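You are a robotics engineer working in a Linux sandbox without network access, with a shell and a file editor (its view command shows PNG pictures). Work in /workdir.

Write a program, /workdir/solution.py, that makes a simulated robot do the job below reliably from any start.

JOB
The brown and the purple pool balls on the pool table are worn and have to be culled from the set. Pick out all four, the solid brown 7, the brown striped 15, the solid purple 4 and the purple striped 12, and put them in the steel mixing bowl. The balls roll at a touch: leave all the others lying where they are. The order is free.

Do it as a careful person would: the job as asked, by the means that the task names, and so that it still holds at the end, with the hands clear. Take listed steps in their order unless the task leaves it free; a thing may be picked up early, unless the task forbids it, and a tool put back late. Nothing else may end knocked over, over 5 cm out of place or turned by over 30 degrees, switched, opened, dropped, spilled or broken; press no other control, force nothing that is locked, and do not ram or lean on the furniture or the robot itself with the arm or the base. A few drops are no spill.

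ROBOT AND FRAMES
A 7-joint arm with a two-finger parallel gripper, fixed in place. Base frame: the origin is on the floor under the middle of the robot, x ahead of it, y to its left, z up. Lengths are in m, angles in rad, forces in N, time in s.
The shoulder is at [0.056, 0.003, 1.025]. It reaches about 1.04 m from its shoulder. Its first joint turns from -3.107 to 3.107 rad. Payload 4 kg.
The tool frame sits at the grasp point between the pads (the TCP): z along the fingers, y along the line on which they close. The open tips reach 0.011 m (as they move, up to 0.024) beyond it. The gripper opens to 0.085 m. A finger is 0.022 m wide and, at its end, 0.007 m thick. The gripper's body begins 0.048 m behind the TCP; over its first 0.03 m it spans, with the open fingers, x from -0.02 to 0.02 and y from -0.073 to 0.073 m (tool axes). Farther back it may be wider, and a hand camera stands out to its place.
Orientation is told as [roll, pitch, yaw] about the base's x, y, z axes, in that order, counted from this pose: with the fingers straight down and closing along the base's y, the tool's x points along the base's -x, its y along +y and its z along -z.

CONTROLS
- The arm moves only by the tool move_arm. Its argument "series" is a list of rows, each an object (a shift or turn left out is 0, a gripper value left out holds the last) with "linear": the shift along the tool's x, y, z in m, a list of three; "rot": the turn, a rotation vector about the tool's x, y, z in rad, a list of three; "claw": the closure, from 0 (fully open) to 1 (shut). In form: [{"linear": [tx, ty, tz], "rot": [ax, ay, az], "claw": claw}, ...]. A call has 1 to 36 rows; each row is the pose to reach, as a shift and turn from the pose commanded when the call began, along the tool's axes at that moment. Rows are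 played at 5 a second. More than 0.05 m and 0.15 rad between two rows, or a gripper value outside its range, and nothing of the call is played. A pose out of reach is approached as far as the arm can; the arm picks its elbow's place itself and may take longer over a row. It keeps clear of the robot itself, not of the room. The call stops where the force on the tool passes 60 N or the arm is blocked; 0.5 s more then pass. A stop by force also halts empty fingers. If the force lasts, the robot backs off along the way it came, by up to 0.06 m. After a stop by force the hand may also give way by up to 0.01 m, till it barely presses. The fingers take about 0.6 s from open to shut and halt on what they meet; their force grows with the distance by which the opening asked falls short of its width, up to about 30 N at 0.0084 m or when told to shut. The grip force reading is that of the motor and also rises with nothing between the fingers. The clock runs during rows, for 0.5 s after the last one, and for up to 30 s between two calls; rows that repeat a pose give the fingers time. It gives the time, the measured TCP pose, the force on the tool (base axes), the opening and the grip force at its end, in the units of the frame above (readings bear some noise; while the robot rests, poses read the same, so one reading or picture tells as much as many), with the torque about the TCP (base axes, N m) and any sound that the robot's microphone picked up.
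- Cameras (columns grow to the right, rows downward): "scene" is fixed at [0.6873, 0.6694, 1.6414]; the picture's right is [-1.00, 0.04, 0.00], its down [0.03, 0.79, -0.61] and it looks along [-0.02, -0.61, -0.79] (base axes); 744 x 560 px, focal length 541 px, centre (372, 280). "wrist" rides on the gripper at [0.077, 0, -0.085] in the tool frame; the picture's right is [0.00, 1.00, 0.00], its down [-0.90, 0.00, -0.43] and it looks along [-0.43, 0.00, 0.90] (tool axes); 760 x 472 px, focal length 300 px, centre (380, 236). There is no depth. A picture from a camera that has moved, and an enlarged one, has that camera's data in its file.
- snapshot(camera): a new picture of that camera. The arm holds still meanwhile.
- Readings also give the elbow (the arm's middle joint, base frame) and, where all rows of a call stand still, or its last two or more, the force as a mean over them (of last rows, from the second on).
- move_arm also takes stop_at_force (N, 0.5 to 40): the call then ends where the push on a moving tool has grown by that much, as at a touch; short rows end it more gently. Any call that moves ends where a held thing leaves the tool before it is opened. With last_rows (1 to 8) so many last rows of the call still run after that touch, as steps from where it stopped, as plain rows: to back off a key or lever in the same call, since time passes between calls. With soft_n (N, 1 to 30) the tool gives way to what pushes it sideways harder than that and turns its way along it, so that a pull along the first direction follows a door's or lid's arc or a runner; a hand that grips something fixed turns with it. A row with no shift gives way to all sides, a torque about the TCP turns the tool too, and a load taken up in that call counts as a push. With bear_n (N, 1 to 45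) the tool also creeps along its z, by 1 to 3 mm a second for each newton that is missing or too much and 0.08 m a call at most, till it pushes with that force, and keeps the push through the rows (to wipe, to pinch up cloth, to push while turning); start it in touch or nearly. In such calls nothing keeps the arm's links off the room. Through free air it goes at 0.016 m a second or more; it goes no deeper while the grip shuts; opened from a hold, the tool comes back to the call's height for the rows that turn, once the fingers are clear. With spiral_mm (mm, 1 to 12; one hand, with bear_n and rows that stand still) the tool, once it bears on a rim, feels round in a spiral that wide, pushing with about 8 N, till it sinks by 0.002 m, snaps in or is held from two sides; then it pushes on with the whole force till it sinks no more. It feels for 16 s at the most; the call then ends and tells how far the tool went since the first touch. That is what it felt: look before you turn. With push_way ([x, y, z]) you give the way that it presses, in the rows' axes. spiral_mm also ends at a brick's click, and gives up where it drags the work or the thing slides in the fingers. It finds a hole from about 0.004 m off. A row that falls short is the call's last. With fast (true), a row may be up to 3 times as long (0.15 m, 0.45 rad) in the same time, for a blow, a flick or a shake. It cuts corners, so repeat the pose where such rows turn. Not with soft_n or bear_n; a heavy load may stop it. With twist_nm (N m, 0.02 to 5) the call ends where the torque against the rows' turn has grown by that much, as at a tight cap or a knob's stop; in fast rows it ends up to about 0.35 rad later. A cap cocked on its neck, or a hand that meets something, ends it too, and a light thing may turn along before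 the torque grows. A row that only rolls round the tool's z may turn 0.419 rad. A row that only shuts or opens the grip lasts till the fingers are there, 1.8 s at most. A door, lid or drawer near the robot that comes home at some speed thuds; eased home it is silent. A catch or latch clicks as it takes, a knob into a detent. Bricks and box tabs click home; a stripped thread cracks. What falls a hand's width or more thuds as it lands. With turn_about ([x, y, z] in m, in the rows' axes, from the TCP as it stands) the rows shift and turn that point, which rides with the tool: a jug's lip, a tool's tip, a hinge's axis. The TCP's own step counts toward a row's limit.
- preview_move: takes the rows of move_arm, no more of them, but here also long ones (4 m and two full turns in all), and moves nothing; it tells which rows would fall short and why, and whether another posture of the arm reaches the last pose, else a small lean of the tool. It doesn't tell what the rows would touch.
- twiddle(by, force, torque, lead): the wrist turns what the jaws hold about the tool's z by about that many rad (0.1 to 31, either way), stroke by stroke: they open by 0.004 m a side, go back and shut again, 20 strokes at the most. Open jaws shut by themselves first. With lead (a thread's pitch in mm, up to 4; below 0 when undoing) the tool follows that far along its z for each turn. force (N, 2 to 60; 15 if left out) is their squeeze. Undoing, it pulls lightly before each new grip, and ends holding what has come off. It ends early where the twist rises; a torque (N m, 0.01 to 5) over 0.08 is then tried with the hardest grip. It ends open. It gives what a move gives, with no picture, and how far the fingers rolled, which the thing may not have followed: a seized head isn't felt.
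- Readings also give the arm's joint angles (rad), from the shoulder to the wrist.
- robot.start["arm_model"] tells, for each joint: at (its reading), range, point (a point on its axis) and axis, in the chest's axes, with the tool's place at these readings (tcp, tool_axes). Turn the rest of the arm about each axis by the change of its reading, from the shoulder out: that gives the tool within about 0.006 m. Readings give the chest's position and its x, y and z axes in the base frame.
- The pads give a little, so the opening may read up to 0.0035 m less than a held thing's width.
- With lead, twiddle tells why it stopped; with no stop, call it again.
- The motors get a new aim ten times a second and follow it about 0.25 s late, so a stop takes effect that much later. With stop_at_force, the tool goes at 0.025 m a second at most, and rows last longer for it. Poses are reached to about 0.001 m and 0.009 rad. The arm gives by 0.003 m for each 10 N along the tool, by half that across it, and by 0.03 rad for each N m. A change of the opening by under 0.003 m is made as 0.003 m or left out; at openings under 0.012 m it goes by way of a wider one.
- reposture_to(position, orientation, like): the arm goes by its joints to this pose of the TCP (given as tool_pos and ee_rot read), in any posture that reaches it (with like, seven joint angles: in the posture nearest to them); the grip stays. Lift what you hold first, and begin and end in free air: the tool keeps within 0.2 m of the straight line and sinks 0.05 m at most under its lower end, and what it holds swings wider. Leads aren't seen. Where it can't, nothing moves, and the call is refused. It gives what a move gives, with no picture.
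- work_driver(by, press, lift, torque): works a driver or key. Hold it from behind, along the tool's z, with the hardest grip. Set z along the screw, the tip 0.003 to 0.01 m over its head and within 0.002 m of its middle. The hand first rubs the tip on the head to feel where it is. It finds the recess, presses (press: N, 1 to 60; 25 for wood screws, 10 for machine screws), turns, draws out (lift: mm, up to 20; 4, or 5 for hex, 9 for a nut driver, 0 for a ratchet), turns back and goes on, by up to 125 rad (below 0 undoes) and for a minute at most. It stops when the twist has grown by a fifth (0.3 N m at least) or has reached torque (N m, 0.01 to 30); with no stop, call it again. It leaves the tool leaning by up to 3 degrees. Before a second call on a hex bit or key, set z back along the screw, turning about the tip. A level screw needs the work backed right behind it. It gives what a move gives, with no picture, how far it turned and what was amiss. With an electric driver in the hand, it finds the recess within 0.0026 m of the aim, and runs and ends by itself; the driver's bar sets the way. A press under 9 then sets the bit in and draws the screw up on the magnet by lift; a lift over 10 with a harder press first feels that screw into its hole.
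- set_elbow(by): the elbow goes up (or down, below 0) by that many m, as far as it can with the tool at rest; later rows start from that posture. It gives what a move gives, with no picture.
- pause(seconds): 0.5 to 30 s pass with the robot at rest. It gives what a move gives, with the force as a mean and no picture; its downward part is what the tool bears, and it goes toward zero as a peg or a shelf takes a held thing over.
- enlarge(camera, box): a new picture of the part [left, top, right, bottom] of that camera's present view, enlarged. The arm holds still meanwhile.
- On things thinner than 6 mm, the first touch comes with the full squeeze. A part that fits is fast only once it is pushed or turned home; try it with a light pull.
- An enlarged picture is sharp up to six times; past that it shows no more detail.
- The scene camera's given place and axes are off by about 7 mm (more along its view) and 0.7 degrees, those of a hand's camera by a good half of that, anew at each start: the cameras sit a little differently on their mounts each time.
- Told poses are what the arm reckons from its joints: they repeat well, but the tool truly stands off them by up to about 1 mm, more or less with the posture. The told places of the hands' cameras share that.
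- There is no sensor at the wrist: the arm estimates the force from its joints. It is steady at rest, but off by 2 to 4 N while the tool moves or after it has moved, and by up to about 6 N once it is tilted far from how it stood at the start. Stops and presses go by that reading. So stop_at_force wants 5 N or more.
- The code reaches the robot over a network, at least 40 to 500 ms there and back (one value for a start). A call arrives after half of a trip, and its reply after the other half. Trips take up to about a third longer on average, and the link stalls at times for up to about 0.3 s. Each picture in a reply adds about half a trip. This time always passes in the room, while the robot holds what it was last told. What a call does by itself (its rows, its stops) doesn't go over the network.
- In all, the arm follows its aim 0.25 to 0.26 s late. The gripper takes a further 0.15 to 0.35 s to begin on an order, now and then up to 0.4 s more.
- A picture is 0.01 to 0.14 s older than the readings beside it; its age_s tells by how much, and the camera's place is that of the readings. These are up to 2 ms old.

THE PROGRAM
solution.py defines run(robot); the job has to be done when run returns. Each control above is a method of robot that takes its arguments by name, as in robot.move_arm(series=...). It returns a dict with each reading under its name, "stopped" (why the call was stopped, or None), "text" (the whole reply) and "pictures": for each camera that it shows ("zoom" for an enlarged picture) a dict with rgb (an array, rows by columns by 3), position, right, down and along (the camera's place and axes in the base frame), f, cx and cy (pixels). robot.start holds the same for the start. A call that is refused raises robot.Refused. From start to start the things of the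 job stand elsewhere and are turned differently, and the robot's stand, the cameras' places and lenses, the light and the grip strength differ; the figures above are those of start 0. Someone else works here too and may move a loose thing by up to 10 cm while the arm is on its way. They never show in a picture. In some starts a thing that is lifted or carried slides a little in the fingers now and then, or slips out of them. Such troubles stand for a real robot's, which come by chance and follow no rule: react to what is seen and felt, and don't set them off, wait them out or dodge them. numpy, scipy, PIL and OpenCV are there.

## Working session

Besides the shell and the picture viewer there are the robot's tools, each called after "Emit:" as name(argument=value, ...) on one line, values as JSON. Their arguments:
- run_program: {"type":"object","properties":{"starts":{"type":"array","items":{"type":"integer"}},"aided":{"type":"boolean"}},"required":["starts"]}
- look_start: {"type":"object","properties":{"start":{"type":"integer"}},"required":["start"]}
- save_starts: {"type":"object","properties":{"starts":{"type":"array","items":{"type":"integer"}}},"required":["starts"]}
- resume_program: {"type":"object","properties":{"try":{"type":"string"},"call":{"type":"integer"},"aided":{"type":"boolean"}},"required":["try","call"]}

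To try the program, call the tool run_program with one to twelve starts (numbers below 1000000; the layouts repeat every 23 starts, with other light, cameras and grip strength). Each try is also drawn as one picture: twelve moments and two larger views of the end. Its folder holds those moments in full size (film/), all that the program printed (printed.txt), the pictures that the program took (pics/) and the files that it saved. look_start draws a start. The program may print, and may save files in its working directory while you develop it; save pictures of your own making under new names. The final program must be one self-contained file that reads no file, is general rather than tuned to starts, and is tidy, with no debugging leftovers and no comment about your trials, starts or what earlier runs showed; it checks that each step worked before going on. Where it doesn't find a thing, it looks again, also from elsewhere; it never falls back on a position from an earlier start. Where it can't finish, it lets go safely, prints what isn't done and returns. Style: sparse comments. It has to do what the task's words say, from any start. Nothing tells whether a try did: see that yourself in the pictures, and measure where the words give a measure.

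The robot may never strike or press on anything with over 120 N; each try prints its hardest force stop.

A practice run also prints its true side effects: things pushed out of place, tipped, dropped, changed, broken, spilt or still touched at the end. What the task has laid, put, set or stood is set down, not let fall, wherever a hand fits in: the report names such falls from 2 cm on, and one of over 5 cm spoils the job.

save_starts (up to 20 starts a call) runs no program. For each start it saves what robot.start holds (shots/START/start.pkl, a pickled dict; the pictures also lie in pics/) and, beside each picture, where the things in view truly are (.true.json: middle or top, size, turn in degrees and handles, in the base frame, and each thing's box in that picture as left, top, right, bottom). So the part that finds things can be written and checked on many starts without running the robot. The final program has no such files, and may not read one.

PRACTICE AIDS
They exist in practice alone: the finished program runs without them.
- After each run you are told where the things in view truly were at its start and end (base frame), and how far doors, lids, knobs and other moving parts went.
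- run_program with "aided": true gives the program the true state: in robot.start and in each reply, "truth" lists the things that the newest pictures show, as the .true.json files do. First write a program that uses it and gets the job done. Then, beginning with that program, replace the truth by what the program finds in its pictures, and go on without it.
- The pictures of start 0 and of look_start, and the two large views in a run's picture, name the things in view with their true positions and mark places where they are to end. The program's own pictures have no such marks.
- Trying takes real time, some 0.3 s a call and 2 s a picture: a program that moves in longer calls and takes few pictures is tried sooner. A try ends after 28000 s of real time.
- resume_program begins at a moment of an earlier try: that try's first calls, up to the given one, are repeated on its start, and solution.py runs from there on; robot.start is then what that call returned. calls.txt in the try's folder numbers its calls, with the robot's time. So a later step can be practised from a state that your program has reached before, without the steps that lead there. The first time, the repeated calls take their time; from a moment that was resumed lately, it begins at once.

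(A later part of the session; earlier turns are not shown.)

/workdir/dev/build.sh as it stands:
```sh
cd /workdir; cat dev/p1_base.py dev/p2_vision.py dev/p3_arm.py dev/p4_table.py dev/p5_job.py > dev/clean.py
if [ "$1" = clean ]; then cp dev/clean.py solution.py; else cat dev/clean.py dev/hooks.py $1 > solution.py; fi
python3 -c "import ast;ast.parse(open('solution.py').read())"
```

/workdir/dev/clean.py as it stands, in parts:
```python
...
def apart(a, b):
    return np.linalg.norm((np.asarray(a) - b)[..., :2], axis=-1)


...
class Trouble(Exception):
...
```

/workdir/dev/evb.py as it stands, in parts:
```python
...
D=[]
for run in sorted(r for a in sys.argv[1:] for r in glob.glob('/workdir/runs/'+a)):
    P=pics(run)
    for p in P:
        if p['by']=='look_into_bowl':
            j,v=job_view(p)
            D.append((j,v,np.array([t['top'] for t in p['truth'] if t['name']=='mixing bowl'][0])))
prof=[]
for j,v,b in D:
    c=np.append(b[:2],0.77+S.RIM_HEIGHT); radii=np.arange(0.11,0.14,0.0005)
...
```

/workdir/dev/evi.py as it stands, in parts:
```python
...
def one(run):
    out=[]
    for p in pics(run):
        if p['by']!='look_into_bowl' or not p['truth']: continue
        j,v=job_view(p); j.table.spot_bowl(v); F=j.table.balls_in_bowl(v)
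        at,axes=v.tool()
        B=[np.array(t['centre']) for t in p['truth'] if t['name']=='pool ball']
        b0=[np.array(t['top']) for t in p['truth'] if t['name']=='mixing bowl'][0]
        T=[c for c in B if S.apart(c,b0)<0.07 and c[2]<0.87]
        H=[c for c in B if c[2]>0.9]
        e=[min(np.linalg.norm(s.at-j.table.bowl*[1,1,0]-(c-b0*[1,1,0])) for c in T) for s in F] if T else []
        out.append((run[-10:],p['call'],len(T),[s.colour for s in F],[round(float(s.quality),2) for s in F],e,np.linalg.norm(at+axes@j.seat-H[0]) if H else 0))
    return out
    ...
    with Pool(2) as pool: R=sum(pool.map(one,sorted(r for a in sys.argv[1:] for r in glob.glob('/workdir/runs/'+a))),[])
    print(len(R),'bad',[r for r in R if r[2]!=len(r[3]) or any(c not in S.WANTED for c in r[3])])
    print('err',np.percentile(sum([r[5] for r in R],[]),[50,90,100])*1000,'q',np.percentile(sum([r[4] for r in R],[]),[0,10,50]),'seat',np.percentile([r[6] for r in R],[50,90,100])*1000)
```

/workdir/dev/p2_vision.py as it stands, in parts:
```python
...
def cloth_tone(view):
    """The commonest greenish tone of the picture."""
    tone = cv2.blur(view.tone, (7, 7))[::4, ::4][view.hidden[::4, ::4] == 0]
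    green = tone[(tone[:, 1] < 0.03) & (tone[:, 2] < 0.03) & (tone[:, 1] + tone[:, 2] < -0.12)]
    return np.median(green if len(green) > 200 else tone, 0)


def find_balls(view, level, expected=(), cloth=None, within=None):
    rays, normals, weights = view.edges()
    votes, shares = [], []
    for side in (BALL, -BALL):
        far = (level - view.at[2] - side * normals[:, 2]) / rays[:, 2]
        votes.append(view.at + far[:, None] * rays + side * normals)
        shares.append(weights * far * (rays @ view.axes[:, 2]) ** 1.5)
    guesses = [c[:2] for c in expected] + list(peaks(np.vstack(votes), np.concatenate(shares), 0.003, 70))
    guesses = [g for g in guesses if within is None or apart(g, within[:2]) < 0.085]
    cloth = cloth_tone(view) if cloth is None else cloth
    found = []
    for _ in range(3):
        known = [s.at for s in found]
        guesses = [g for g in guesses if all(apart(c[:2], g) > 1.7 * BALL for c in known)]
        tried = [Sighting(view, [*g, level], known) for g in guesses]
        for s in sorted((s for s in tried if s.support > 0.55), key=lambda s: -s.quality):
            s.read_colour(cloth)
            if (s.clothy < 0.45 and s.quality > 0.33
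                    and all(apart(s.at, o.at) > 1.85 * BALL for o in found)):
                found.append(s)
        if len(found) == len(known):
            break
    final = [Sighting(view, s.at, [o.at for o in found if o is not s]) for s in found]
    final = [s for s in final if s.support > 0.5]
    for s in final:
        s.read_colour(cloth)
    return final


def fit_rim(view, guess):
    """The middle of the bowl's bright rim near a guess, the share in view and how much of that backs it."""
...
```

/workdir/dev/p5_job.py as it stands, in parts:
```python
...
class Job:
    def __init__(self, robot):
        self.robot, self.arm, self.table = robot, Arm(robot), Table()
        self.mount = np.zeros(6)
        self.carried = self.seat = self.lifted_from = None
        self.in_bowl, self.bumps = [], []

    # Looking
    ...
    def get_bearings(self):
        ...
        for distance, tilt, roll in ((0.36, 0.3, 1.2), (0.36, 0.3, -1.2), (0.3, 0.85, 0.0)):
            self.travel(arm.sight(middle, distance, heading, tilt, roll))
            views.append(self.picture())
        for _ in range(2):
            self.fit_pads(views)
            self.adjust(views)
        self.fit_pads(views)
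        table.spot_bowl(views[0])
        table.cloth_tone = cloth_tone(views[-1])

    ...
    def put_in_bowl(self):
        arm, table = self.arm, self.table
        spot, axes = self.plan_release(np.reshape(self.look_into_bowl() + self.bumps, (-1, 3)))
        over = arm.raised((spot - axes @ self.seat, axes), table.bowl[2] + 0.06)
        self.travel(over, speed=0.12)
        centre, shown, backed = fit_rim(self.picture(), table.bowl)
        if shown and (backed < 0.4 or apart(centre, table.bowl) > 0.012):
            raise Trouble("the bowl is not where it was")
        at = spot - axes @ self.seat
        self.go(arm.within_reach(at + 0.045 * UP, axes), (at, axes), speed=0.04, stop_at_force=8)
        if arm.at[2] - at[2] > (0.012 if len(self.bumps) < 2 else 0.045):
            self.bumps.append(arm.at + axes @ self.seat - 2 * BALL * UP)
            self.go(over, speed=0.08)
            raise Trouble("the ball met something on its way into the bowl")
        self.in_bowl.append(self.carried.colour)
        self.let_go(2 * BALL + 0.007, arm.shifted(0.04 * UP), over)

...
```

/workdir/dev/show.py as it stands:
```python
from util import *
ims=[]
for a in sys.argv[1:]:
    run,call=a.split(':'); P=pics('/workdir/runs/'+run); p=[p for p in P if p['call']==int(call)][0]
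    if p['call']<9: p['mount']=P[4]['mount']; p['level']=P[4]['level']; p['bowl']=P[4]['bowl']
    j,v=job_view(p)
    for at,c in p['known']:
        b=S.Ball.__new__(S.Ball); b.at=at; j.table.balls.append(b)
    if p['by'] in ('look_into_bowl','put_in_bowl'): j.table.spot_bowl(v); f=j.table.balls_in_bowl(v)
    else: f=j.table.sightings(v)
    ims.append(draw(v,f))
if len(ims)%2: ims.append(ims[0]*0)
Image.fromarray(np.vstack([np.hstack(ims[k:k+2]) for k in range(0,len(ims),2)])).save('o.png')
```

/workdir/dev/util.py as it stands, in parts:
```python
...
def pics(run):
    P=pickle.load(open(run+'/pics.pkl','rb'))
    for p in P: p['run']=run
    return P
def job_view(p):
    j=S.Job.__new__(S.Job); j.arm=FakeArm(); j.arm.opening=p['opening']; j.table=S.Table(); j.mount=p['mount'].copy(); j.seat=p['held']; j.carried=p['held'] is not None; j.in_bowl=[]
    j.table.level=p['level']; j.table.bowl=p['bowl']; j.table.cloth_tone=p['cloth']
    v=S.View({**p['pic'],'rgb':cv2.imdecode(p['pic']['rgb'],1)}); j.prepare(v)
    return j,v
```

```bash
cd /workdir/dev && python3 - <<'E'
s=open('evi.py').read()
s=s.replace("b0=[np.array(t['top']) for t in p['truth'] if t['name']=='mixing bowl'][0]","b0=[np.array(t.get('top',t.get('centre'))) for t in p['truth'] if 'bowl' in t['name']][0]")
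s=s.replace("[r for r in R if r[2]!=len","[r[:5] for r in R if r[2]!=len")
s+='''
    for run in sorted(r for a in sys.argv[1:] for r in glob.glob('/workdir/runs/'+a)):
        o=[]
        for p in pics(run):
            if p['by']=='put_in_bowl':
                j,v=job_view(p); c,sh,bk=S.fit_rim(v,j.table.bowl); o.append((round(float(sh),2),round(float(bk),2),round(1000*float(S.apart(c,j.table.bowl)))))
        if o: print(run[-8:],o[:7])
'''
open('evi.py','w').write(s)
E
python3 evi.py '010*' '012*'
```

```text
146 bad [('010_start1', 45, 2, ['brown', 'plain'], [1.0, 1.0]), ('12_start21', 63, 2, ['plain', 'brown'], [1.0, 1.0]), ('12_start21', 68, 2, ['plain', 'brown'], [1.0, 0.97]), ('12_start21', 83, 2, ['plain', 'brown'], [1.0, 1.0]), ('12_start21', 93, 2, ['brown', 'plain'], [1.0, 0.97]), ('12_start21', 108, 2, ['plain', 'brown'], [1.0, 1.0]), ('12_start21', 113, 2, ['plain', 'brown'], [1.0, 0.99]), ('12_start21', 118, 2, ['brown', 'plain'], [1.0, 0.97]), ('12_start32', 60, 2, [], []), ('12_start32', 88, 3, ['brown', 'brown'], [0.99, 0.94]), ('12_start36', 84, 3, ['brown', 'brown'], [1.0, 0.96]), ('12_start36', 93, 4, ['brown', 'purple', 'brown'], [0.97, 0.94, 0.81]), ('12_start36', 95, 4, ['plain', 'brown', 'purple', 'brown'], [0.9, 0.97, 0.93, 0.71]), ('12_start36', 97, 4, ['plain', 'purple', 'brown', 'brown'], [0.9, 1.0, 0.96, 0.71]), ('12_start36', 99, 4, ['plain', 'brown', 'purple', 'brown'], [0.9, 0.97, 0.9, 0.75]), ('12_start36', 118, 4, ['plain', 'brown', 'purple', 'brown'], [0.92, 0.94, 0.93, 0.79]), ('12_start36', 120, 4, ['plain', 'purple', 'brown', 'brown'], [0.92, 0.99, 0.94, 0.71]), ('12_start36', 122, 4, ['purple', 'brown', 'plain', 'brown'], [0.97, 0.99, 0.89, 0.71]), ('12_start36', 124, 4, ['plain', 'brown', 'purple', 'brown'], [0.9, 0.93, 0.92,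 0.67]), ('12_start36', 143, 4, ['plain', 'purple', 'brown', 'brown'], [0.92, 0.99, 0.96, 0.78])]
err [1.417 2.184 3.124] q [0.67 0.79 0.93] seat [2.186 2.985 4.238]
2_start1 [(0.47, 1.0, 2), (0.46, 0.98, 1), (0.48, 0.97, 2), (0.45, 1.0, 2)]
_start16 [(0.46, 1.0, 4), (0.42, 1.0, 1), (0.42, 1.0, 2), (0.51, 0.97, 1)]
_start17 [(0.45, 1.0, 2), (0.42, 1.0, 1), (0.42, 1.0, 2), (0.41, 1.0, 0)]
_start18 [(0.5, 1.0, 2), (0.42, 1.0, 0), (0.45, 1.0, 1), (0.53, 0.2, 1), (0.54, 0.17, 2), (0.54, 0.17, 1), (0.41, 1.0, 1)]
_start19 [(0.45, 1.0, 4), (0.42, 1.0, 0), (0.45, 1.0, 0), (0.42, 1.0, 3)]
_start20 [(0.44, 1.0, 3), (0.42, 1.0, 1), (0.33, 1.0, 2), (0.43, 1.0, 2), (0.4, 1.0, 1)]
_start21 [(0.47, 1.0, 3), (0.44, 0.98, 2), (0.27, 0.94, 3), (0.27, 0.97, 3), (0.27, 0.97, 3), (0.31, 0.97, 2), (0.25, 0.93, 3)]
_start22 [(0.44, 1.0, 4), (0.42, 1.0, 2), (0.43, 1.0, 1), (0.53, 0.56, 1)]
_start32 [(0.45, 1.0, 3), (0.41, 1.0, 1), (0.42, 1.0, 2), (0.53, 0.78, 1)]
_start36 [(0.45, 1.0, 5), (0.38, 1.0, 1), (0.38, 1.0, 1), (0.49, 0.53, 1)]
_start38 [(0.44, 1.0, 2), (0.46, 1.0, 1), (0.33, 1.0, 1), (0.35, 1.0, 1), (0.47, 0.98, 1), (0.43, 1.0, 0)]
2_start5 [(0.53, 1.0, 2), (0.44, 1.0, 1), (0.28, 1.0, 1), (0.41, 1.0, 0), (0.33, 0.97, 1), (0.48, 1.0, 1), (0.42, 1.0, 1)]
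```

```bash
cd /workdir/dev && python3 show.py 012_start32:60 012_start18:86 012_start36:97 012_start32:88
```

```text
(no output)
```

View /workdir/dev/o.png

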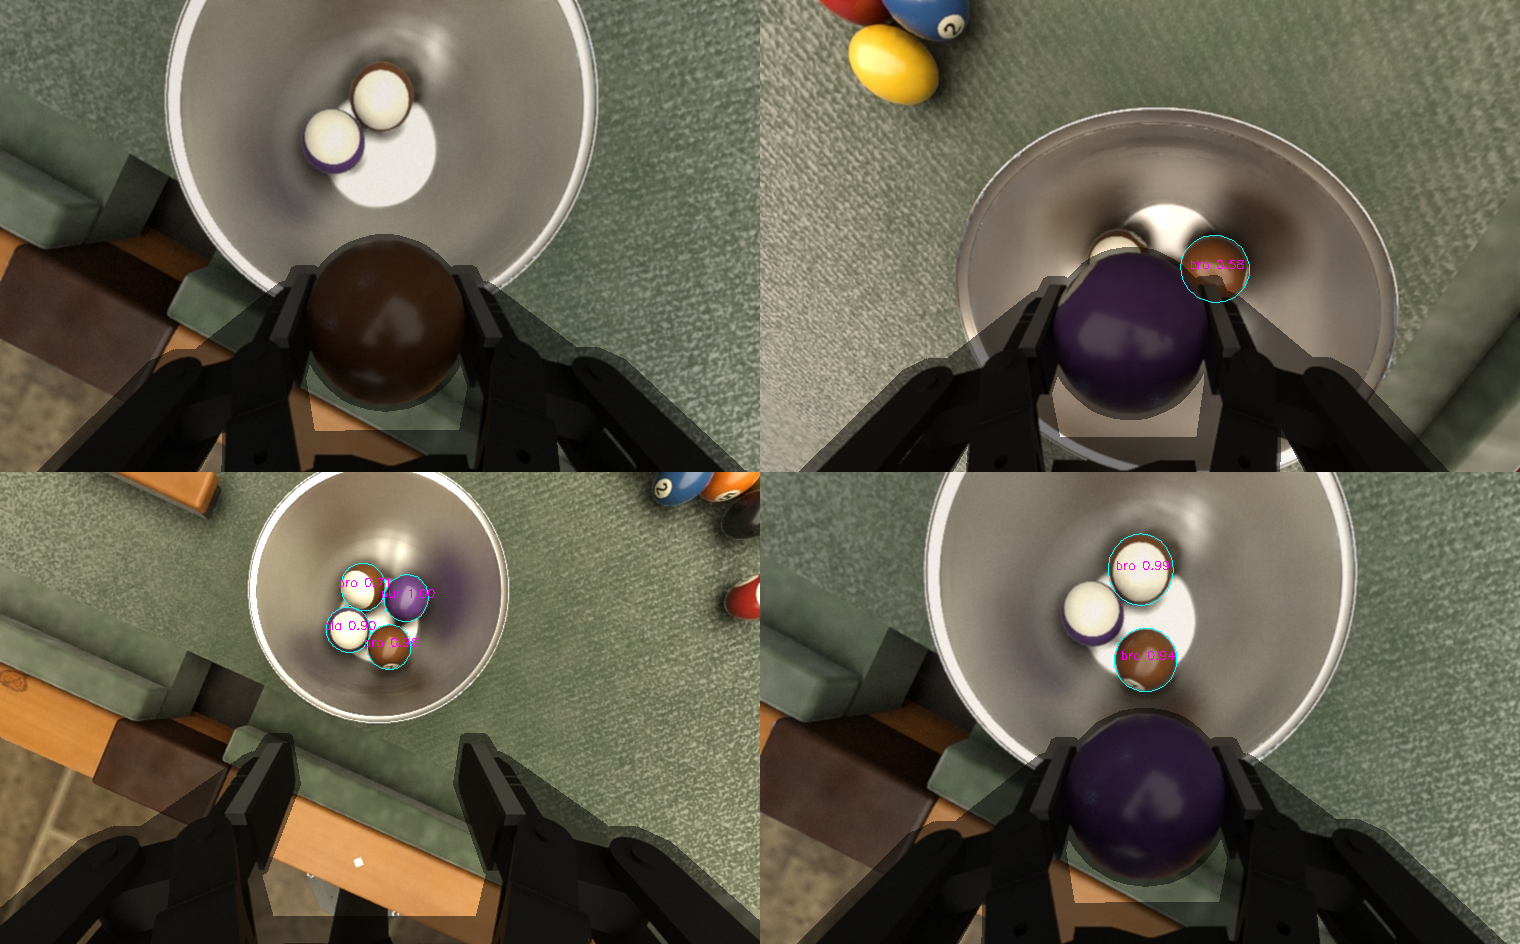

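```bash
cd /workdir && python3 - <<'E'
p='dev/p5_job.py'; s=open(p).read()
s=s.replace("table.cloth_tone = cloth_tone(views[-1])","table.cloth_tone = cloth_tone(views[0])")
s=s.replace('''        if shown and (backed < 0.4 or apart(centre, table.bowl) > 0.012):
            raise Trouble("the bowl is not where it was")
''','''        rechecked = self.doubted_bowl is not None and apart(self.doubted_bowl, table.bowl) < 0.01
        if shown and not rechecked and (backed < 0.4 or apart(centre, table.bowl) > 0.012):
            self.doubted_bowl = table.bowl
            raise Trouble("the bowl may have been moved")
''')
s=s.replace("self.carried = self.seat = self.lifted_from = None","self.carried = self.seat = self.lifted_from = self.doubted_bowl = None")
s=s.replace("        self.bumps = []\n","        self.bumps, self.doubted_bowl = [], None\n")
open(p,'w').write(s)
p='dev/p2_vision.py'; s=open(p).read()
s=s.replace("if (s.clothy < 0.45 and s.quality > 0.33\n                    and all(","if (s.quality > 0.33 and (s.clothy < 0.45 or s.quality > 0.85)\n                    and all(")
open(p,'w').write(s)
p='dev/evi.py'; s=open(p).read()
s=s.replace("    for p in pics(run):\n        if p['by']!='look_into","    P=pics(run); tone=S.cloth_tone(job_view(P[0])[1])\n    for p in P:\n        p['cloth']=tone\n        if p['by']!='look_into",1)
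s=s[:s.index("    for run in sorted(r for a in sys.argv[1:] for r in glob.glob('/workdir/runs/'+a)):\n        o=[]")]
open(p,'w').write(s)
E
bash dev/build.sh; cd dev; python3 evi.py '010*' '012*'; python3 - <<'E'
from util import *
for r in ('012_start32','012_start36','012_start21','010_start1','010_start3'):
    P=pics('/workdir/runs/'+r)
    print(r,[S.cloth_tone(job_view(p)[1]).round(2).tolist() for p in (P[0],P[1],P[3],P[4],P[6])])
E
```

```text
146 bad [('010_start1', 45, 2, ['brown', 'plain'], [1.0, 1.0]), ('12_start36', 97, 4, ['plain', 'purple', 'brown', 'brown'], [0.9, 1.0, 0.96, 0.71]), ('12_start36', 99, 4, ['plain', 'brown', 'purple', 'brown'], [0.9, 0.97, 0.9, 0.75]), ('12_start36', 122, 4, ['purple', 'brown', 'plain', 'brown'], [0.97, 0.99, 0.89, 0.71]), ('12_start36', 124, 4, ['plain', 'brown', 'purple', 'brown'], [0.9, 0.93, 0.92, 0.67])]
err [1.413 2.182 3.124] q [0.67 0.79 0.93] seat [2.186 2.985 4.238]
012_start32 [[1.8600000143051147, -0.05999999865889549, -0.18000000715255737], [1.850000023841858, -0.07000000029802322, -0.20000000298023224], [1.9700000286102295, -0.05000000074505806, -0.1599999964237213], [1.8799999952316284, -0.07000000029802322, -0.1899999976158142], [1.8799999952316284, -0.05000000074505806, -0.17000000178813934]]
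012_start36 [[1.9299999475479126, -0.029999999329447746, -0.25], [1.940000057220459, -0.03999999910593033, -0.27000001072883606], [2.0, -0.019999999552965164, -0.23000000417232513], [1.9299999475479126, -0.03999999910593033, -0.25999999046325684], [1.9500000476837158, -0.019999999552965164, -0.23999999463558197]]
012_start21 [[1.9500000476837158, -0.009999999776482582, -0.23999999463558197], [1.9299999475479126, -0.019999999552965164, -0.25999999046325684], [1.9800000190734863, -0.0, -0.23000000417232513], [1.9299999475479126, -0.019999999552965164, -0.25], [1.9500000476837158, -0.009999999776482582, -0.23999999463558197]]
010_start1 [[2.0199999809265137, -0.07000000029802322, -0.18000000715255737], [1.940000057220459, -0.07000000029802322, -0.1899999976158142], [2.0299999713897705, -0.05000000074505806, -0.1599999964237213], [1.9800000190734863, -0.07000000029802322, -0.1899999976158142], [2.009999990463257, -0.05999999865889549, -0.17000000178813934]]
010_start3 [[1.9199999570846558, -0.14000000059604645, -0.10999999940395355], [1.8600000143051147, -0.15000000596046448, -0.12999999523162842], [1.940000057220459, -0.12999999523162842, -0.10000000149011612], [1.8600000143051147, -0.15000000596046448, -0.11999999731779099], [1.8700000047683716, -0.14000000059604645, -0.10999999940395355]]
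```

```bash
cd /workdir; ls; ls runs | tail -30; wc -l dev/p*.py solution.py; cat dev/build.sh
```

```text
dev
pics
runs
shots
solution.py
start0
009_start14
009_start15
009_start17
009_start8
009_start9
010_start1
010_start10
010_start11
010_start12
010_start13
010_start17
010_start2
010_start3
010_start4
010_start5
010_start6
010_start7
011_start0
012_start1
012_start16
012_start17
012_start18
012_start19
012_start20
012_start21
012_start22
012_start32
012_start36
012_start38
012_start5
   107 dev/p1_base.py
   291 dev/p2_vision.py
   105 dev/p3_arm.py
   155 dev/p4_table.py
   460 dev/p5_job.py
   397 dev/p5_old.py
    22 dev/probe.py
  1183 solution.py
  2720 total
cd /workdir; cat dev/p1_base.py dev/p2_vision.py dev/p3_arm.py dev/p4_table.py dev/p5_job.py > dev/clean.py
if [ "$1" = clean ]; then cp dev/clean.py solution.py; else cat dev/clean.py dev/hooks.py $1 > solution.py; fi
python3 -c "import ast;ast.parse(open('solution.py').read())"
```

```bash
cd /workdir; cat dev/p1_base.py dev/p2_vision.py
```

```text
"""Cull the brown and the purple pool balls into the steel mixing bowl."""
import cv2
import numpy as np
from scipy import ndimage
from scipy.optimize import least_squares
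from scipy.spatial.transform import Rotation

BALL = 0.0286           # radius of a pool ball
USUAL_CLOTH = 0.77      # height of a pool table: a first guess, measured later
RIM_RADIUS, RIM_HEIGHT = 0.128, 0.123
BOWL_WALL = np.array([(0.0, 0.004), (0.0555, 0.004), (0.083, 0.033), (0.105, 0.072), (0.122, 0.123)])   # radius, height
WANTED = {"brown": 2, "purple": 2}
UP = np.array([0.0, 0.0, 1.0])
FINGERS_DOWN = np.diag([-1.0, 1.0, -1.0])
FULL_OPEN = 0.0853
CAMERA_AT = np.array([0.077, 0.0, -0.085])
CAMERA_AXES = np.array([[0.0, -0.9026, -0.4305], [1.0, 0.0, 0.0], [0.0, -0.4305, 0.9026]])
CONTRASTS = np.float32([[0.133, 1, 0], [0.133, -1, -1], [0.133, 0, 1]])   # lightness, red - green, blue - green
PAINTS = {"brown": (-0.16, 0.46, -0.30), "orange": (-0.04, 0.60, -0.70), "yellow": (0.04, 0.22, -0.85),
          "red": (-0.14, 0.95, -0.03), "purple": (-0.1, 0.39, 0.66), "blue": (-0.1, -0.28, 0.5),
          "green": (-0.15, -0.2, -0.22)}                                   # contrasts to the cloth
# Edges of an open pad in mm of the tool frame: from, to, and the way to the lighter side.
PAD_EDGES = [((-11, 42.65, -18), (-11, 42.65, 3), (0, -1, 0)), ((-5, 42.65, 11), (6, 42.65, 11), (0, -1, 0)),
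             ((11, 44, -20), (11, 44, 4), (0, 1, 0)), ((11, 49.2, -22), (11, 49.2, -2), (0, -1, 0)),
             ((11, 45, -26.5), (11, 48.5, -26.5), (0, 0, 1))]


def unit(v):
    return v / np.linalg.norm(v, axis=-1, keepdims=True)


def turn(vector):
    return Rotation.from_rotvec(vector).as_matrix()


def level_way(heading):
    return np.stack([np.cos(heading), np.sin(heading), np.zeros_like(heading)], -1)


def apart(a, b):
    return np.linalg.norm((np.asarray(a) - b)[..., :2], axis=-1)


def hand_axes(heading, tilt, roll=0.0):
    """Fingers lean by tilt from straight down toward heading; at no roll the camera is on top."""
    angles = np.stack(np.broadcast_arrays(heading, np.pi - tilt, roll + np.pi), -1)
    return Rotation.from_euler("ZYZ", angles).as_matrix()


def in_tool(points, at, axes):
    return (points - at[..., None, :]) @ axes


def ring(centre, radii, count=120):
    ways = level_way(np.linspace(0, 2 * np.pi, count, endpoint=False))
    return centre + np.asarray(radii)[:, None] * ways[:, None]


def optimise(score, low, high, rounds=22):
    """Differential evolution; score takes many candidates at once."""
    rng = np.random.default_rng(0)
    crowd = rng.uniform(low, high, (900, len(low)))
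    values = score(crowd)
    for _ in range(rounds):
        best = np.argsort(-values)[:90]
        crowd, values = crowd[best], values[best]
        a, b, c = crowd[rng.integers(0, [[30], [90], [90]], (3, 130))]
        fresh = np.clip(a + rng.uniform(0.2, 0.8, (130, 1)) * (b - c), low, high)
        crowd, values = np.vstack([crowd, fresh]), np.append(values, score(fresh))
    return crowd[values.argmax()]


class Hand:
    """The gripper at one opening, as convex outlines in the tool's y and z, drawn out along x."""

    def __init__(self, opening):
        h = 500 * opening
        t = np.sqrt(57.5 ** 2 - (h - 5.65) ** 2) - 33
        parts = [
            (-11, 11, [(h, t), (h + 7.5, t), (h + 7.5, t - 37.5), (h, t - 37.5)]),
            (-7.5, 7.5, [(h + 7, t - 6), (h + 11.5, t - 6), (h + 13.5, t - 9), (h + 31, t - 48), (h + 3, t - 50)]),
            (-13.5, 13.5, [(h + 21, t - 45), (h + 28, t - 45), (h + 32, t - 49), (69, -86), (55, -87)]),
            (-14, 14, [(h + 4, t - 38), (h + 10, t - 38), (h + 14, t - 44), (18, -82), (7, -76)]),
            (-19, 19, [(h - 7, t - 52), (h + 4, t - 58), (18, -82), (7, -76)]),
            (-16, 16, [(0, -48), (18, -48), (43, -80), (43, -100), (0, -100)]),
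            (-40, 40, [(0, -99), (40, -99), (46, -330), (0, -330)]),
            (-55, -30, [(0, -82), (17, -82), (17, -122), (0, -122)]),
            (38, 98, [(0, -84), (22, -84), (46, -140), (46, -172), (0, -172)]),
        ]
        self.tip = t / 1000
        self.parts = [(lo / 1000, hi / 1000, np.array(p) / 1000) for lo, hi, p in parts]
        self.solids = [np.array([(x, side * y, z) for x in (lo, hi) for y, z in p])
                       for lo, hi, p in self.parts for side in (1, -1)]
        self.corners = np.vstack(self.solids)

    def distance(self, points):
        best = np.full(points.shape[:-1], np.inf)
        x, y, z = points[..., 0], np.abs(points[..., 1:2]), points[..., 2:]
        for lo, hi, p in self.parts:
            ey, ez = (np.roll(p, -1, 0) - p).T
            dy, dz = y - p[:, 0], z - p[:, 1]
            s = np.clip((dy * ey + dz * ez) / (ey ** 2 + ez ** 2), 0, 1)
            square = ((dy - s * ey) ** 2 + (dz - s * ez) ** 2).min(-1)
            square[(ey * dz - ez * dy <= 0).all(-1)] = 0
            best = np.minimum(best, square + np.maximum(0, np.maximum(lo - x, x - hi)) ** 2)
        return np.sqrt(best)


class View:
    """One picture with its camera; `hidden` marks pixels that the hand covers."""

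    def __init__(self, picture):
        self.rgb = np.asarray(picture["rgb"], np.float32)
        self.f, self.centre = picture["f"], np.array([picture["cx"], picture["cy"]])
        self.told_at = np.array(picture["position"], float)
        axes = np.column_stack([picture[k] for k in ("right", "down", "along")])
        self.told_axes = Rotation.from_matrix(axes).as_matrix()
        self.at, self.axes = self.told_at, self.told_axes
        self.hidden = np.zeros(self.rgb.shape[:2], np.uint8)
        self.smooth = cv2.GaussianBlur(self.rgb, (0, 0), 0.8)
        self.tone = np.log(self.smooth + 14) @ CONTRASTS

    def correct(self, mount):
        self.at = self.told_at + self.told_axes @ mount[:3]
        self.axes = self.told_axes @ turn(mount[3:])

    def tool(self):
        axes = self.told_axes @ CAMERA_AXES.T
        return self.told_at - axes @ CAMERA_AT, axes

    def shift(self, by):
        self.at, self.told_at = self.at + by, self.told_at + by

    def pixels(self, points):
        q = (points - self.at) @ self.axes
        return self.centre + self.f * q[..., :2] / np.maximum(q[..., 2:], 1e-3) - 0.5

    def rays(self, pixels):
        q = (pixels + 0.5 - self.centre) / self.f
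        return unit(np.concatenate([q, np.ones_like(q[..., :1])], -1) @ self.axes.T)

    def sample(self, image, points, outside=0):
        uv = self.pixels(points).astype(np.float32).reshape(-1, points.shape[-2], 2)
        got = cv2.remap(image, uv, None, cv2.INTER_LINEAR, borderValue=outside)
        return got.reshape(points.shape[:-1] + image.shape[2:])

    def shows(self, points):
        return self.sample(self.hidden, points, 255) == 0

    def hide(self, points, margin):
        points = points[(points - self.at) @ self.axes[:, 2] > 0.005]
        if len(points) > 2:
            hull = cv2.convexHull(np.round(self.pixels(points)).astype(np.int32))
            cv2.fillConvexPoly(self.hidden, hull, 255)
            cv2.polylines(self.hidden, [hull], True, 255, 2 * margin)

    def outline(self, centre, scales, count=72):
        """Points on rings that appear round a ball's middle; scale 1 is its outline."""
        way = centre - self.at
        far = np.linalg.norm(way)
        u = unit(np.cross(way, self.axes[:, 0]))
        v = np.cross(way / far, u)
        a = np.linspace(0, 2 * np.pi, count, endpoint=False)[:, None, None]
        radius = BALL * far / np.sqrt(max(far ** 2 - BALL ** 2, 1e-6))
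        return centre + radius * np.asarray(scales)[:, None] * (np.cos(a) * u + np.sin(a) * v)

    def covered(self, points, centres, margin=1.06):
        """Which lines of sight pass through any of these balls."""
        rays = unit(points - self.at)
        result = np.zeros(points.shape[:-1], bool)
        for c in centres:
            result |= np.linalg.norm(np.cross(rays, c - self.at), axis=-1) < margin * BALL
        return result

    def edges(self):
        """Edge pixels: their lines of sight, the normals of their tangent planes and weights."""
        tone = cv2.GaussianBlur(self.tone, (0, 0), 1.0)
        gx, gy = cv2.Scharr(tone, -1, 1, 0) / 32, cv2.Scharr(tone, -1, 0, 1) / 32
        xx, yy, xy = (gx * gx).sum(-1), (gy * gy).sum(-1), (gx * gy).sum(-1)
        size = np.sqrt(np.hypot(xx - yy, 2 * xy))
        v, u = np.nonzero((size > 0.015) & (self.hidden == 0))
        angle = 0.5 * np.arctan2(2 * xy[v, u], (xx - yy)[v, u])
        du, dv = np.cos(angle), np.sin(angle)
        crest = np.ones(len(u), bool)
        for s in (1, -1):
            crest &= size[v, u] >= ndimage.map_coordinates(size, [v + s * dv, u + s * du], order=1)
        spot = np.column_stack([u, v])[crest].astype(float)
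        rays = self.rays(spot)
        normals = unit(np.cross(rays, self.rays(spot + np.column_stack([-dv, du])[crest])))
        down = rays[:, 2] < -0.25
        return rays[down], normals[down], np.minimum(size[v, u][crest] / 0.05, 1)[down]


def peaks(places, weights, cell, count):
    """The places (x, y) where votes pile up, best first."""
    half = 1.4
    n = int(2 * half / cell)
    votes = np.histogram2d(*places[:, :2].T, n, [[-half, half]] * 2, weights=weights)[0]
    votes = cv2.GaussianBlur(votes, (0, 0), 1.2)
    i, j = np.nonzero((votes == ndimage.maximum_filter(votes, 7)) & (votes > 0))
    best = np.argsort(-votes[i, j])[:count]
    return (np.column_stack([i, j])[best] + 0.5) * 2 * half / n - half


class Sighting:
    """A ball's outline, fitted in one view with its middle at a given level."""

    def __init__(self, view, guess, others=()):
        self.view, self.at, self.support, self.quality = view, np.array(guess, float), 0.0, 0.0
        far = np.linalg.norm(self.at - view.at)
        self.nearer = [c for c in others if np.linalg.norm(c - view.at) < far]
        self.pixel = far / view.f
        self.radius = self.usual_radius = BALL - 0.4 * self.pixel
        if not (self.snap(0.25) and self.fit(0.075) and self.fit(0.05)):
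            self.support = self.quality = 0.0

    def scan(self, width):
        """Contrast along spokes that cross the outline, within a share of the radius to either side."""
        view, step = self.view, 0.5 * self.pixel / BALL
        count = max(5, round(width / step)) + 1
        offsets = step * np.arange(-count, count + 1)
        rings = view.outline(self.at, self.radius / BALL + offsets)
        rim = view.outline(self.at, [1.0])[:, 0]
        free = view.shows(rings[:, count - 5:count + 6]).all(1) & ~view.covered(rim, self.nearer)
        self.visible = free.mean()
        colour = ndimage.uniform_filter1d(view.sample(view.smooth, rings), 3, axis=0, mode="wrap")[free]
        change = (colour[:, 2:] - colour[:, :-2]) / (colour.mean((1, 2), keepdims=True) + 20)
        slope = np.linalg.norm(change @ CONTRASTS, axis=-1)
        inner = slope[:, 1:-1]
        crests = np.tanh(inner / 0.08) * (inner >= slope[:, :-2]) * (inner >= slope[:, 2:])
        return rim[free] - self.at, offsets[2:-2], slope, crests

    def snap(self, width):
        """Shift to where edges back an outline of the full size all round, and not a white cap."""
        spokes, offsets, _, crests = self.scan(width)
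        if self.visible < 0.3:
            return False
        step, middle = offsets[1] - offsets[0], len(offsets) // 2
        u, v = self.view.outline(self.at, [1.0], 4)[:2, 0] - self.at
        grid = np.stack(np.meshgrid(offsets[::2], offsets[::2]), -1).reshape(-1, 2)
        grid = grid[np.hypot(*grid.T) < offsets[-1] - step]
        along = grid @ (spokes @ np.column_stack([u, v])).T / (u @ u)
        reach = along - 0.5 * ((grid ** 2).sum(1, keepdims=True) - along ** 2)
        index = np.clip(np.round(reach / step).astype(int) + middle, 0, len(offsets) - 1)
        backing = ndimage.gaussian_filter1d(crests, 1.5, axis=1)[np.arange(len(spokes)), index].sum(1)
        ray = self.at + grid[backing.argmax()] @ [u, v] - self.view.at
        if ray[2] > -0.01:
            return False
        self.at = self.view.at + ray * (self.at[2] - self.view.at[2]) / ray[2]
        return True

    def fit(self, width):
        view = self.view
        spokes, offsets, slope, crests = self.scan(width)
        if self.visible < 0.3:
            return False
        k = (crests * (1 - 0.6 * (offsets / offsets[-1]) ** 2)).argmax(1) + 1
        a, b, c = (slope[np.arange(len(k)), k + d] for d in (-1, 0, 1))
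        crest = (b >= a) & (b >= c) & (b > 0.025)
        if crest.sum() < 12:
            return False
        between = np.clip(0.5 * (c - a) / np.maximum(2 * b - a - c, 1e-6), -1, 1)
        scale = self.radius / BALL + offsets[k - 1] + between * (offsets[1] - offsets[0])
        rays = unit(self.at + scale[:, None] * spokes - view.at)[crest]
        for tolerance in (3, 2, 1, 0.7, 0.7):
            off = self.at - view.at
            off = off - (rays @ off)[:, None] * rays
            miss = np.linalg.norm(off, axis=1) - self.radius
            weight = np.sqrt(np.minimum(10 * b[crest], 1)) / (1 + (miss / (tolerance * self.pixel)) ** 2)
            rows = np.column_stack([unit(off)[:, :2], -np.ones(len(off))]) * weight[:, None]
            shift = np.linalg.lstsq(np.vstack([rows, [0, 0, 2]]),
                                    np.append(miss * weight, 2 * (self.radius - self.usual_radius)), rcond=None)[0]
            self.at[:2] -= shift[:2]
            self.radius -= shift[2]
        good = np.abs(miss) < 0.8 * self.pixel + 0.0002
        self.support = good.sum() / len(spokes)
        self.quality = self.support * self.visible
        self.bearing = unit(self.at - view.at) @ view.axes
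        self.range = np.linalg.norm(self.at - view.at) * self.usual_radius / self.radius
        self.by_size = view.at + self.range * unit(self.at - view.at)
        return good.sum() >= 12 and abs(self.radius - self.usual_radius) < self.pixel + 0.05 * BALL

    def read_colour(self, cloth):
        view = self.view
        spots = view.outline(self.at, np.sqrt(np.linspace(0.02, 1, 20)) * (self.radius - 1.3 * self.pixel) / BALL)
        free = view.shows(spots) & ~view.covered(spots, self.nearer)
        rgb, tone = view.sample(view.rgb, spots)[free], view.sample(view.tone, spots)[free]
        self.clothy = like_cloth(tone, cloth).mean() if len(rgb) > 140 else 1.0
        vivid = np.hypot(tone[:, 1] - 0.5 * cloth[1], tone[:, 2] - 0.5 * cloth[2] - 0.08) > 0.3
        painted = vivid & (rgb.min(1) < 190) & (tone[:, 0] > cloth[0] - 0.33)
        dark = ~vivid & (tone[:, 0] < cloth[0] - 0.08)
        self.colour, self.certainty = "plain", max(0.05, dark.sum() / free.size)
        if painted.sum() > max(0.05 * free.size, dark.sum()):
            paint = np.median(tone[painted], 0) - cloth
            self.colour = min(PAINTS, key=lambda name: np.linalg.norm(paint - PAINTS[name]))
            self.certainty = painted.sum() / free.size

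    def misses(self, centre, at, axes):
        """How far a ball at centre is off this sighting, across and along the line of sight, in sigmas."""
        ray = axes @ self.bearing
        across = np.cross(centre - at, ray) / (0.0002 + 0.4 * self.pixel)
        along = ((centre - at) @ ray - self.range) / (0.4 * self.pixel * self.range / BALL)
        return self.quality * np.append(across, self.quality * along)


def like_cloth(tone, cloth):
    off = tone - cloth
    return (np.hypot(off[..., 1], off[..., 2]) < 0.11) & (off[..., 0] < 0.22) & (off[..., 0] > -0.3)


def cloth_tone(view):
    """The commonest greenish tone of the picture."""
    tone = cv2.blur(view.tone, (7, 7))[::4, ::4][view.hidden[::4, ::4] == 0]
    green = tone[(tone[:, 1] < 0.03) & (tone[:, 2] < 0.03) & (tone[:, 1] + tone[:, 2] < -0.12)]
    return np.median(green if len(green) > 200 else tone, 0)


def find_balls(view, level, expected=(), cloth=None, within=None):
    rays, normals, weights = view.edges()
    votes, shares = [], []
    for side in (BALL, -BALL):
        far = (level - view.at[2] - side * normals[:, 2]) / rays[:, 2]
        votes.append(view.at + far[:, None] * rays + side * normals)
        shares.append(weights * far * (rays @ view.axes[:, 2]) ** 1.5)
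    guesses = [c[:2] for c in expected] + list(peaks(np.vstack(votes), np.concatenate(shares), 0.003, 70))
    guesses = [g for g in guesses if within is None or apart(g, within[:2]) < 0.085]
    cloth = cloth_tone(view) if cloth is None else cloth
    found = []
    for _ in range(3):
        known = [s.at for s in found]
        guesses = [g for g in guesses if all(apart(c[:2], g) > 1.7 * BALL for c in known)]
        tried = [Sighting(view, [*g, level], known) for g in guesses]
        for s in sorted((s for s in tried if s.support > 0.55), key=lambda s: -s.quality):
            s.read_colour(cloth)
            if (s.quality > 0.33 and (s.clothy < 0.45 or s.quality > 0.85)
                    and all(apart(s.at, o.at) > 1.85 * BALL for o in found)):
                found.append(s)
        if len(found) == len(known):
            break
    final = [Sighting(view, s.at, [o.at for o in found if o is not s]) for s in found]
    final = [s for s in final if s.support > 0.5]
    for s in final:
        s.read_colour(cloth)
    return final


def fit_rim(view, guess):
    """The middle of the bowl's bright rim near a guess, the share in view and how much of that backs it."""
    centre, radius = np.array(guess, float), RIM_RADIUS
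    step = 0.5 * np.linalg.norm(centre - view.at) / view.f
    for width in (0.02, 0.012, 0.008):
        radii = radius + step * np.arange(-round(width / step) - 1, round(width / step) + 2)
        rings = ring(centre, radii)
        free = view.shows(rings).all(1)
        if free.mean() < 0.12:
            return centre, 0.0, 0.0
        light = view.sample(view.tone, rings)[free, :, 0]
        fall = light[:, :-2] - light[:, 2:]
        k = fall.argmax(1) + 1
        spots, strong = rings[free][np.arange(len(k)), k], fall.max(1) > 0.035
        if strong.sum() < 10:
            return centre, free.mean(), 0.0
        fit = least_squares(lambda p: np.append(apart(spots[strong, :2], p[:2]) - p[2], 2 * (p[2] - RIM_RADIUS)),
                            [*centre[:2], radius], loss="cauchy", f_scale=0.003)
        centre[:2], radius = fit.x[:2], fit.x[2]
    tone = view.sample(view.tone, ring(centre, radius + np.array([-0.02, -0.005, -0.003, 0.003, 0.005, 0.007])))[free]
    bright = tone[:, 1:3, 0].mean(1) - tone[:, 3:, 0].mean(1) > 0.05
    backed = ((np.abs(fit.fun[:-1]) < 0.004) & bright[strong]).sum() / free.sum()
    steel = np.median(np.linalg.norm(tone[:, 0, 1:], axis=-1)) < 0.4 and abs(radius - RIM_RADIUS) < 0.015
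    return centre, free.mean(), backed * steel


def find_bowl(view, level, expected=None):
    rays, normals, weights = view.edges()
    far = (level - view.at[2]) / rays[:, 2]
    spots, inward = (view.at + far[:, None] * rays)[:, :2], unit(normals[:, :2])
    votes = np.vstack([spots + side * RIM_RADIUS * inward for side in (1, -1)])
    weights = np.tile(weights ** 2 * np.minimum(far, 1.2) * (far > 0), 2)
    guesses = list(peaks(votes, weights, 0.005, 10)) + ([] if expected is None else [expected[:2]])
    fits = [fit_rim(view, [*guess, level]) for guess in guesses]
    fits = [(centre, backed * min(1.0, shown + 0.35)) for centre, shown, backed in fits if shown > 0.35]
    return max(fits, key=lambda fit: fit[1], default=(None, 0.0))


def pad_offset(view, grey):
    """Where the open pads show in the picture, less where they should, in the tool's axes."""
    at, axes = view.tool()
    sides = [(np.linspace(a, b, 12) * [1, s, 1], np.tile(np.multiply(n, [1, s, 1]), (12, 1)))
             for a, b, n in PAD_EDGES for s in (1, -1)]
    edge, lighter = (np.vstack(part) / 1000 for part in zip(*sides))
    offset = np.zeros(3)
    for span, width in ((0.015, 1.0), (0.003, 0.5), (0.0006, 0.4)):
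        tries = offset + span * np.mgrid[-1:1:25j, -1:1:25j, -1:1:25j].reshape(3, -1).T
        light, dark = (view.sample(grey, at + (tries[:, None] + edge + w * lighter) @ axes.T) for w in (width, -width))
        contrast = np.clip(light - dark, -60, 110).mean(1)
        offset = tries[contrast.argmax()]
    return offset if contrast.max() > 15 else np.zeros(3)
```

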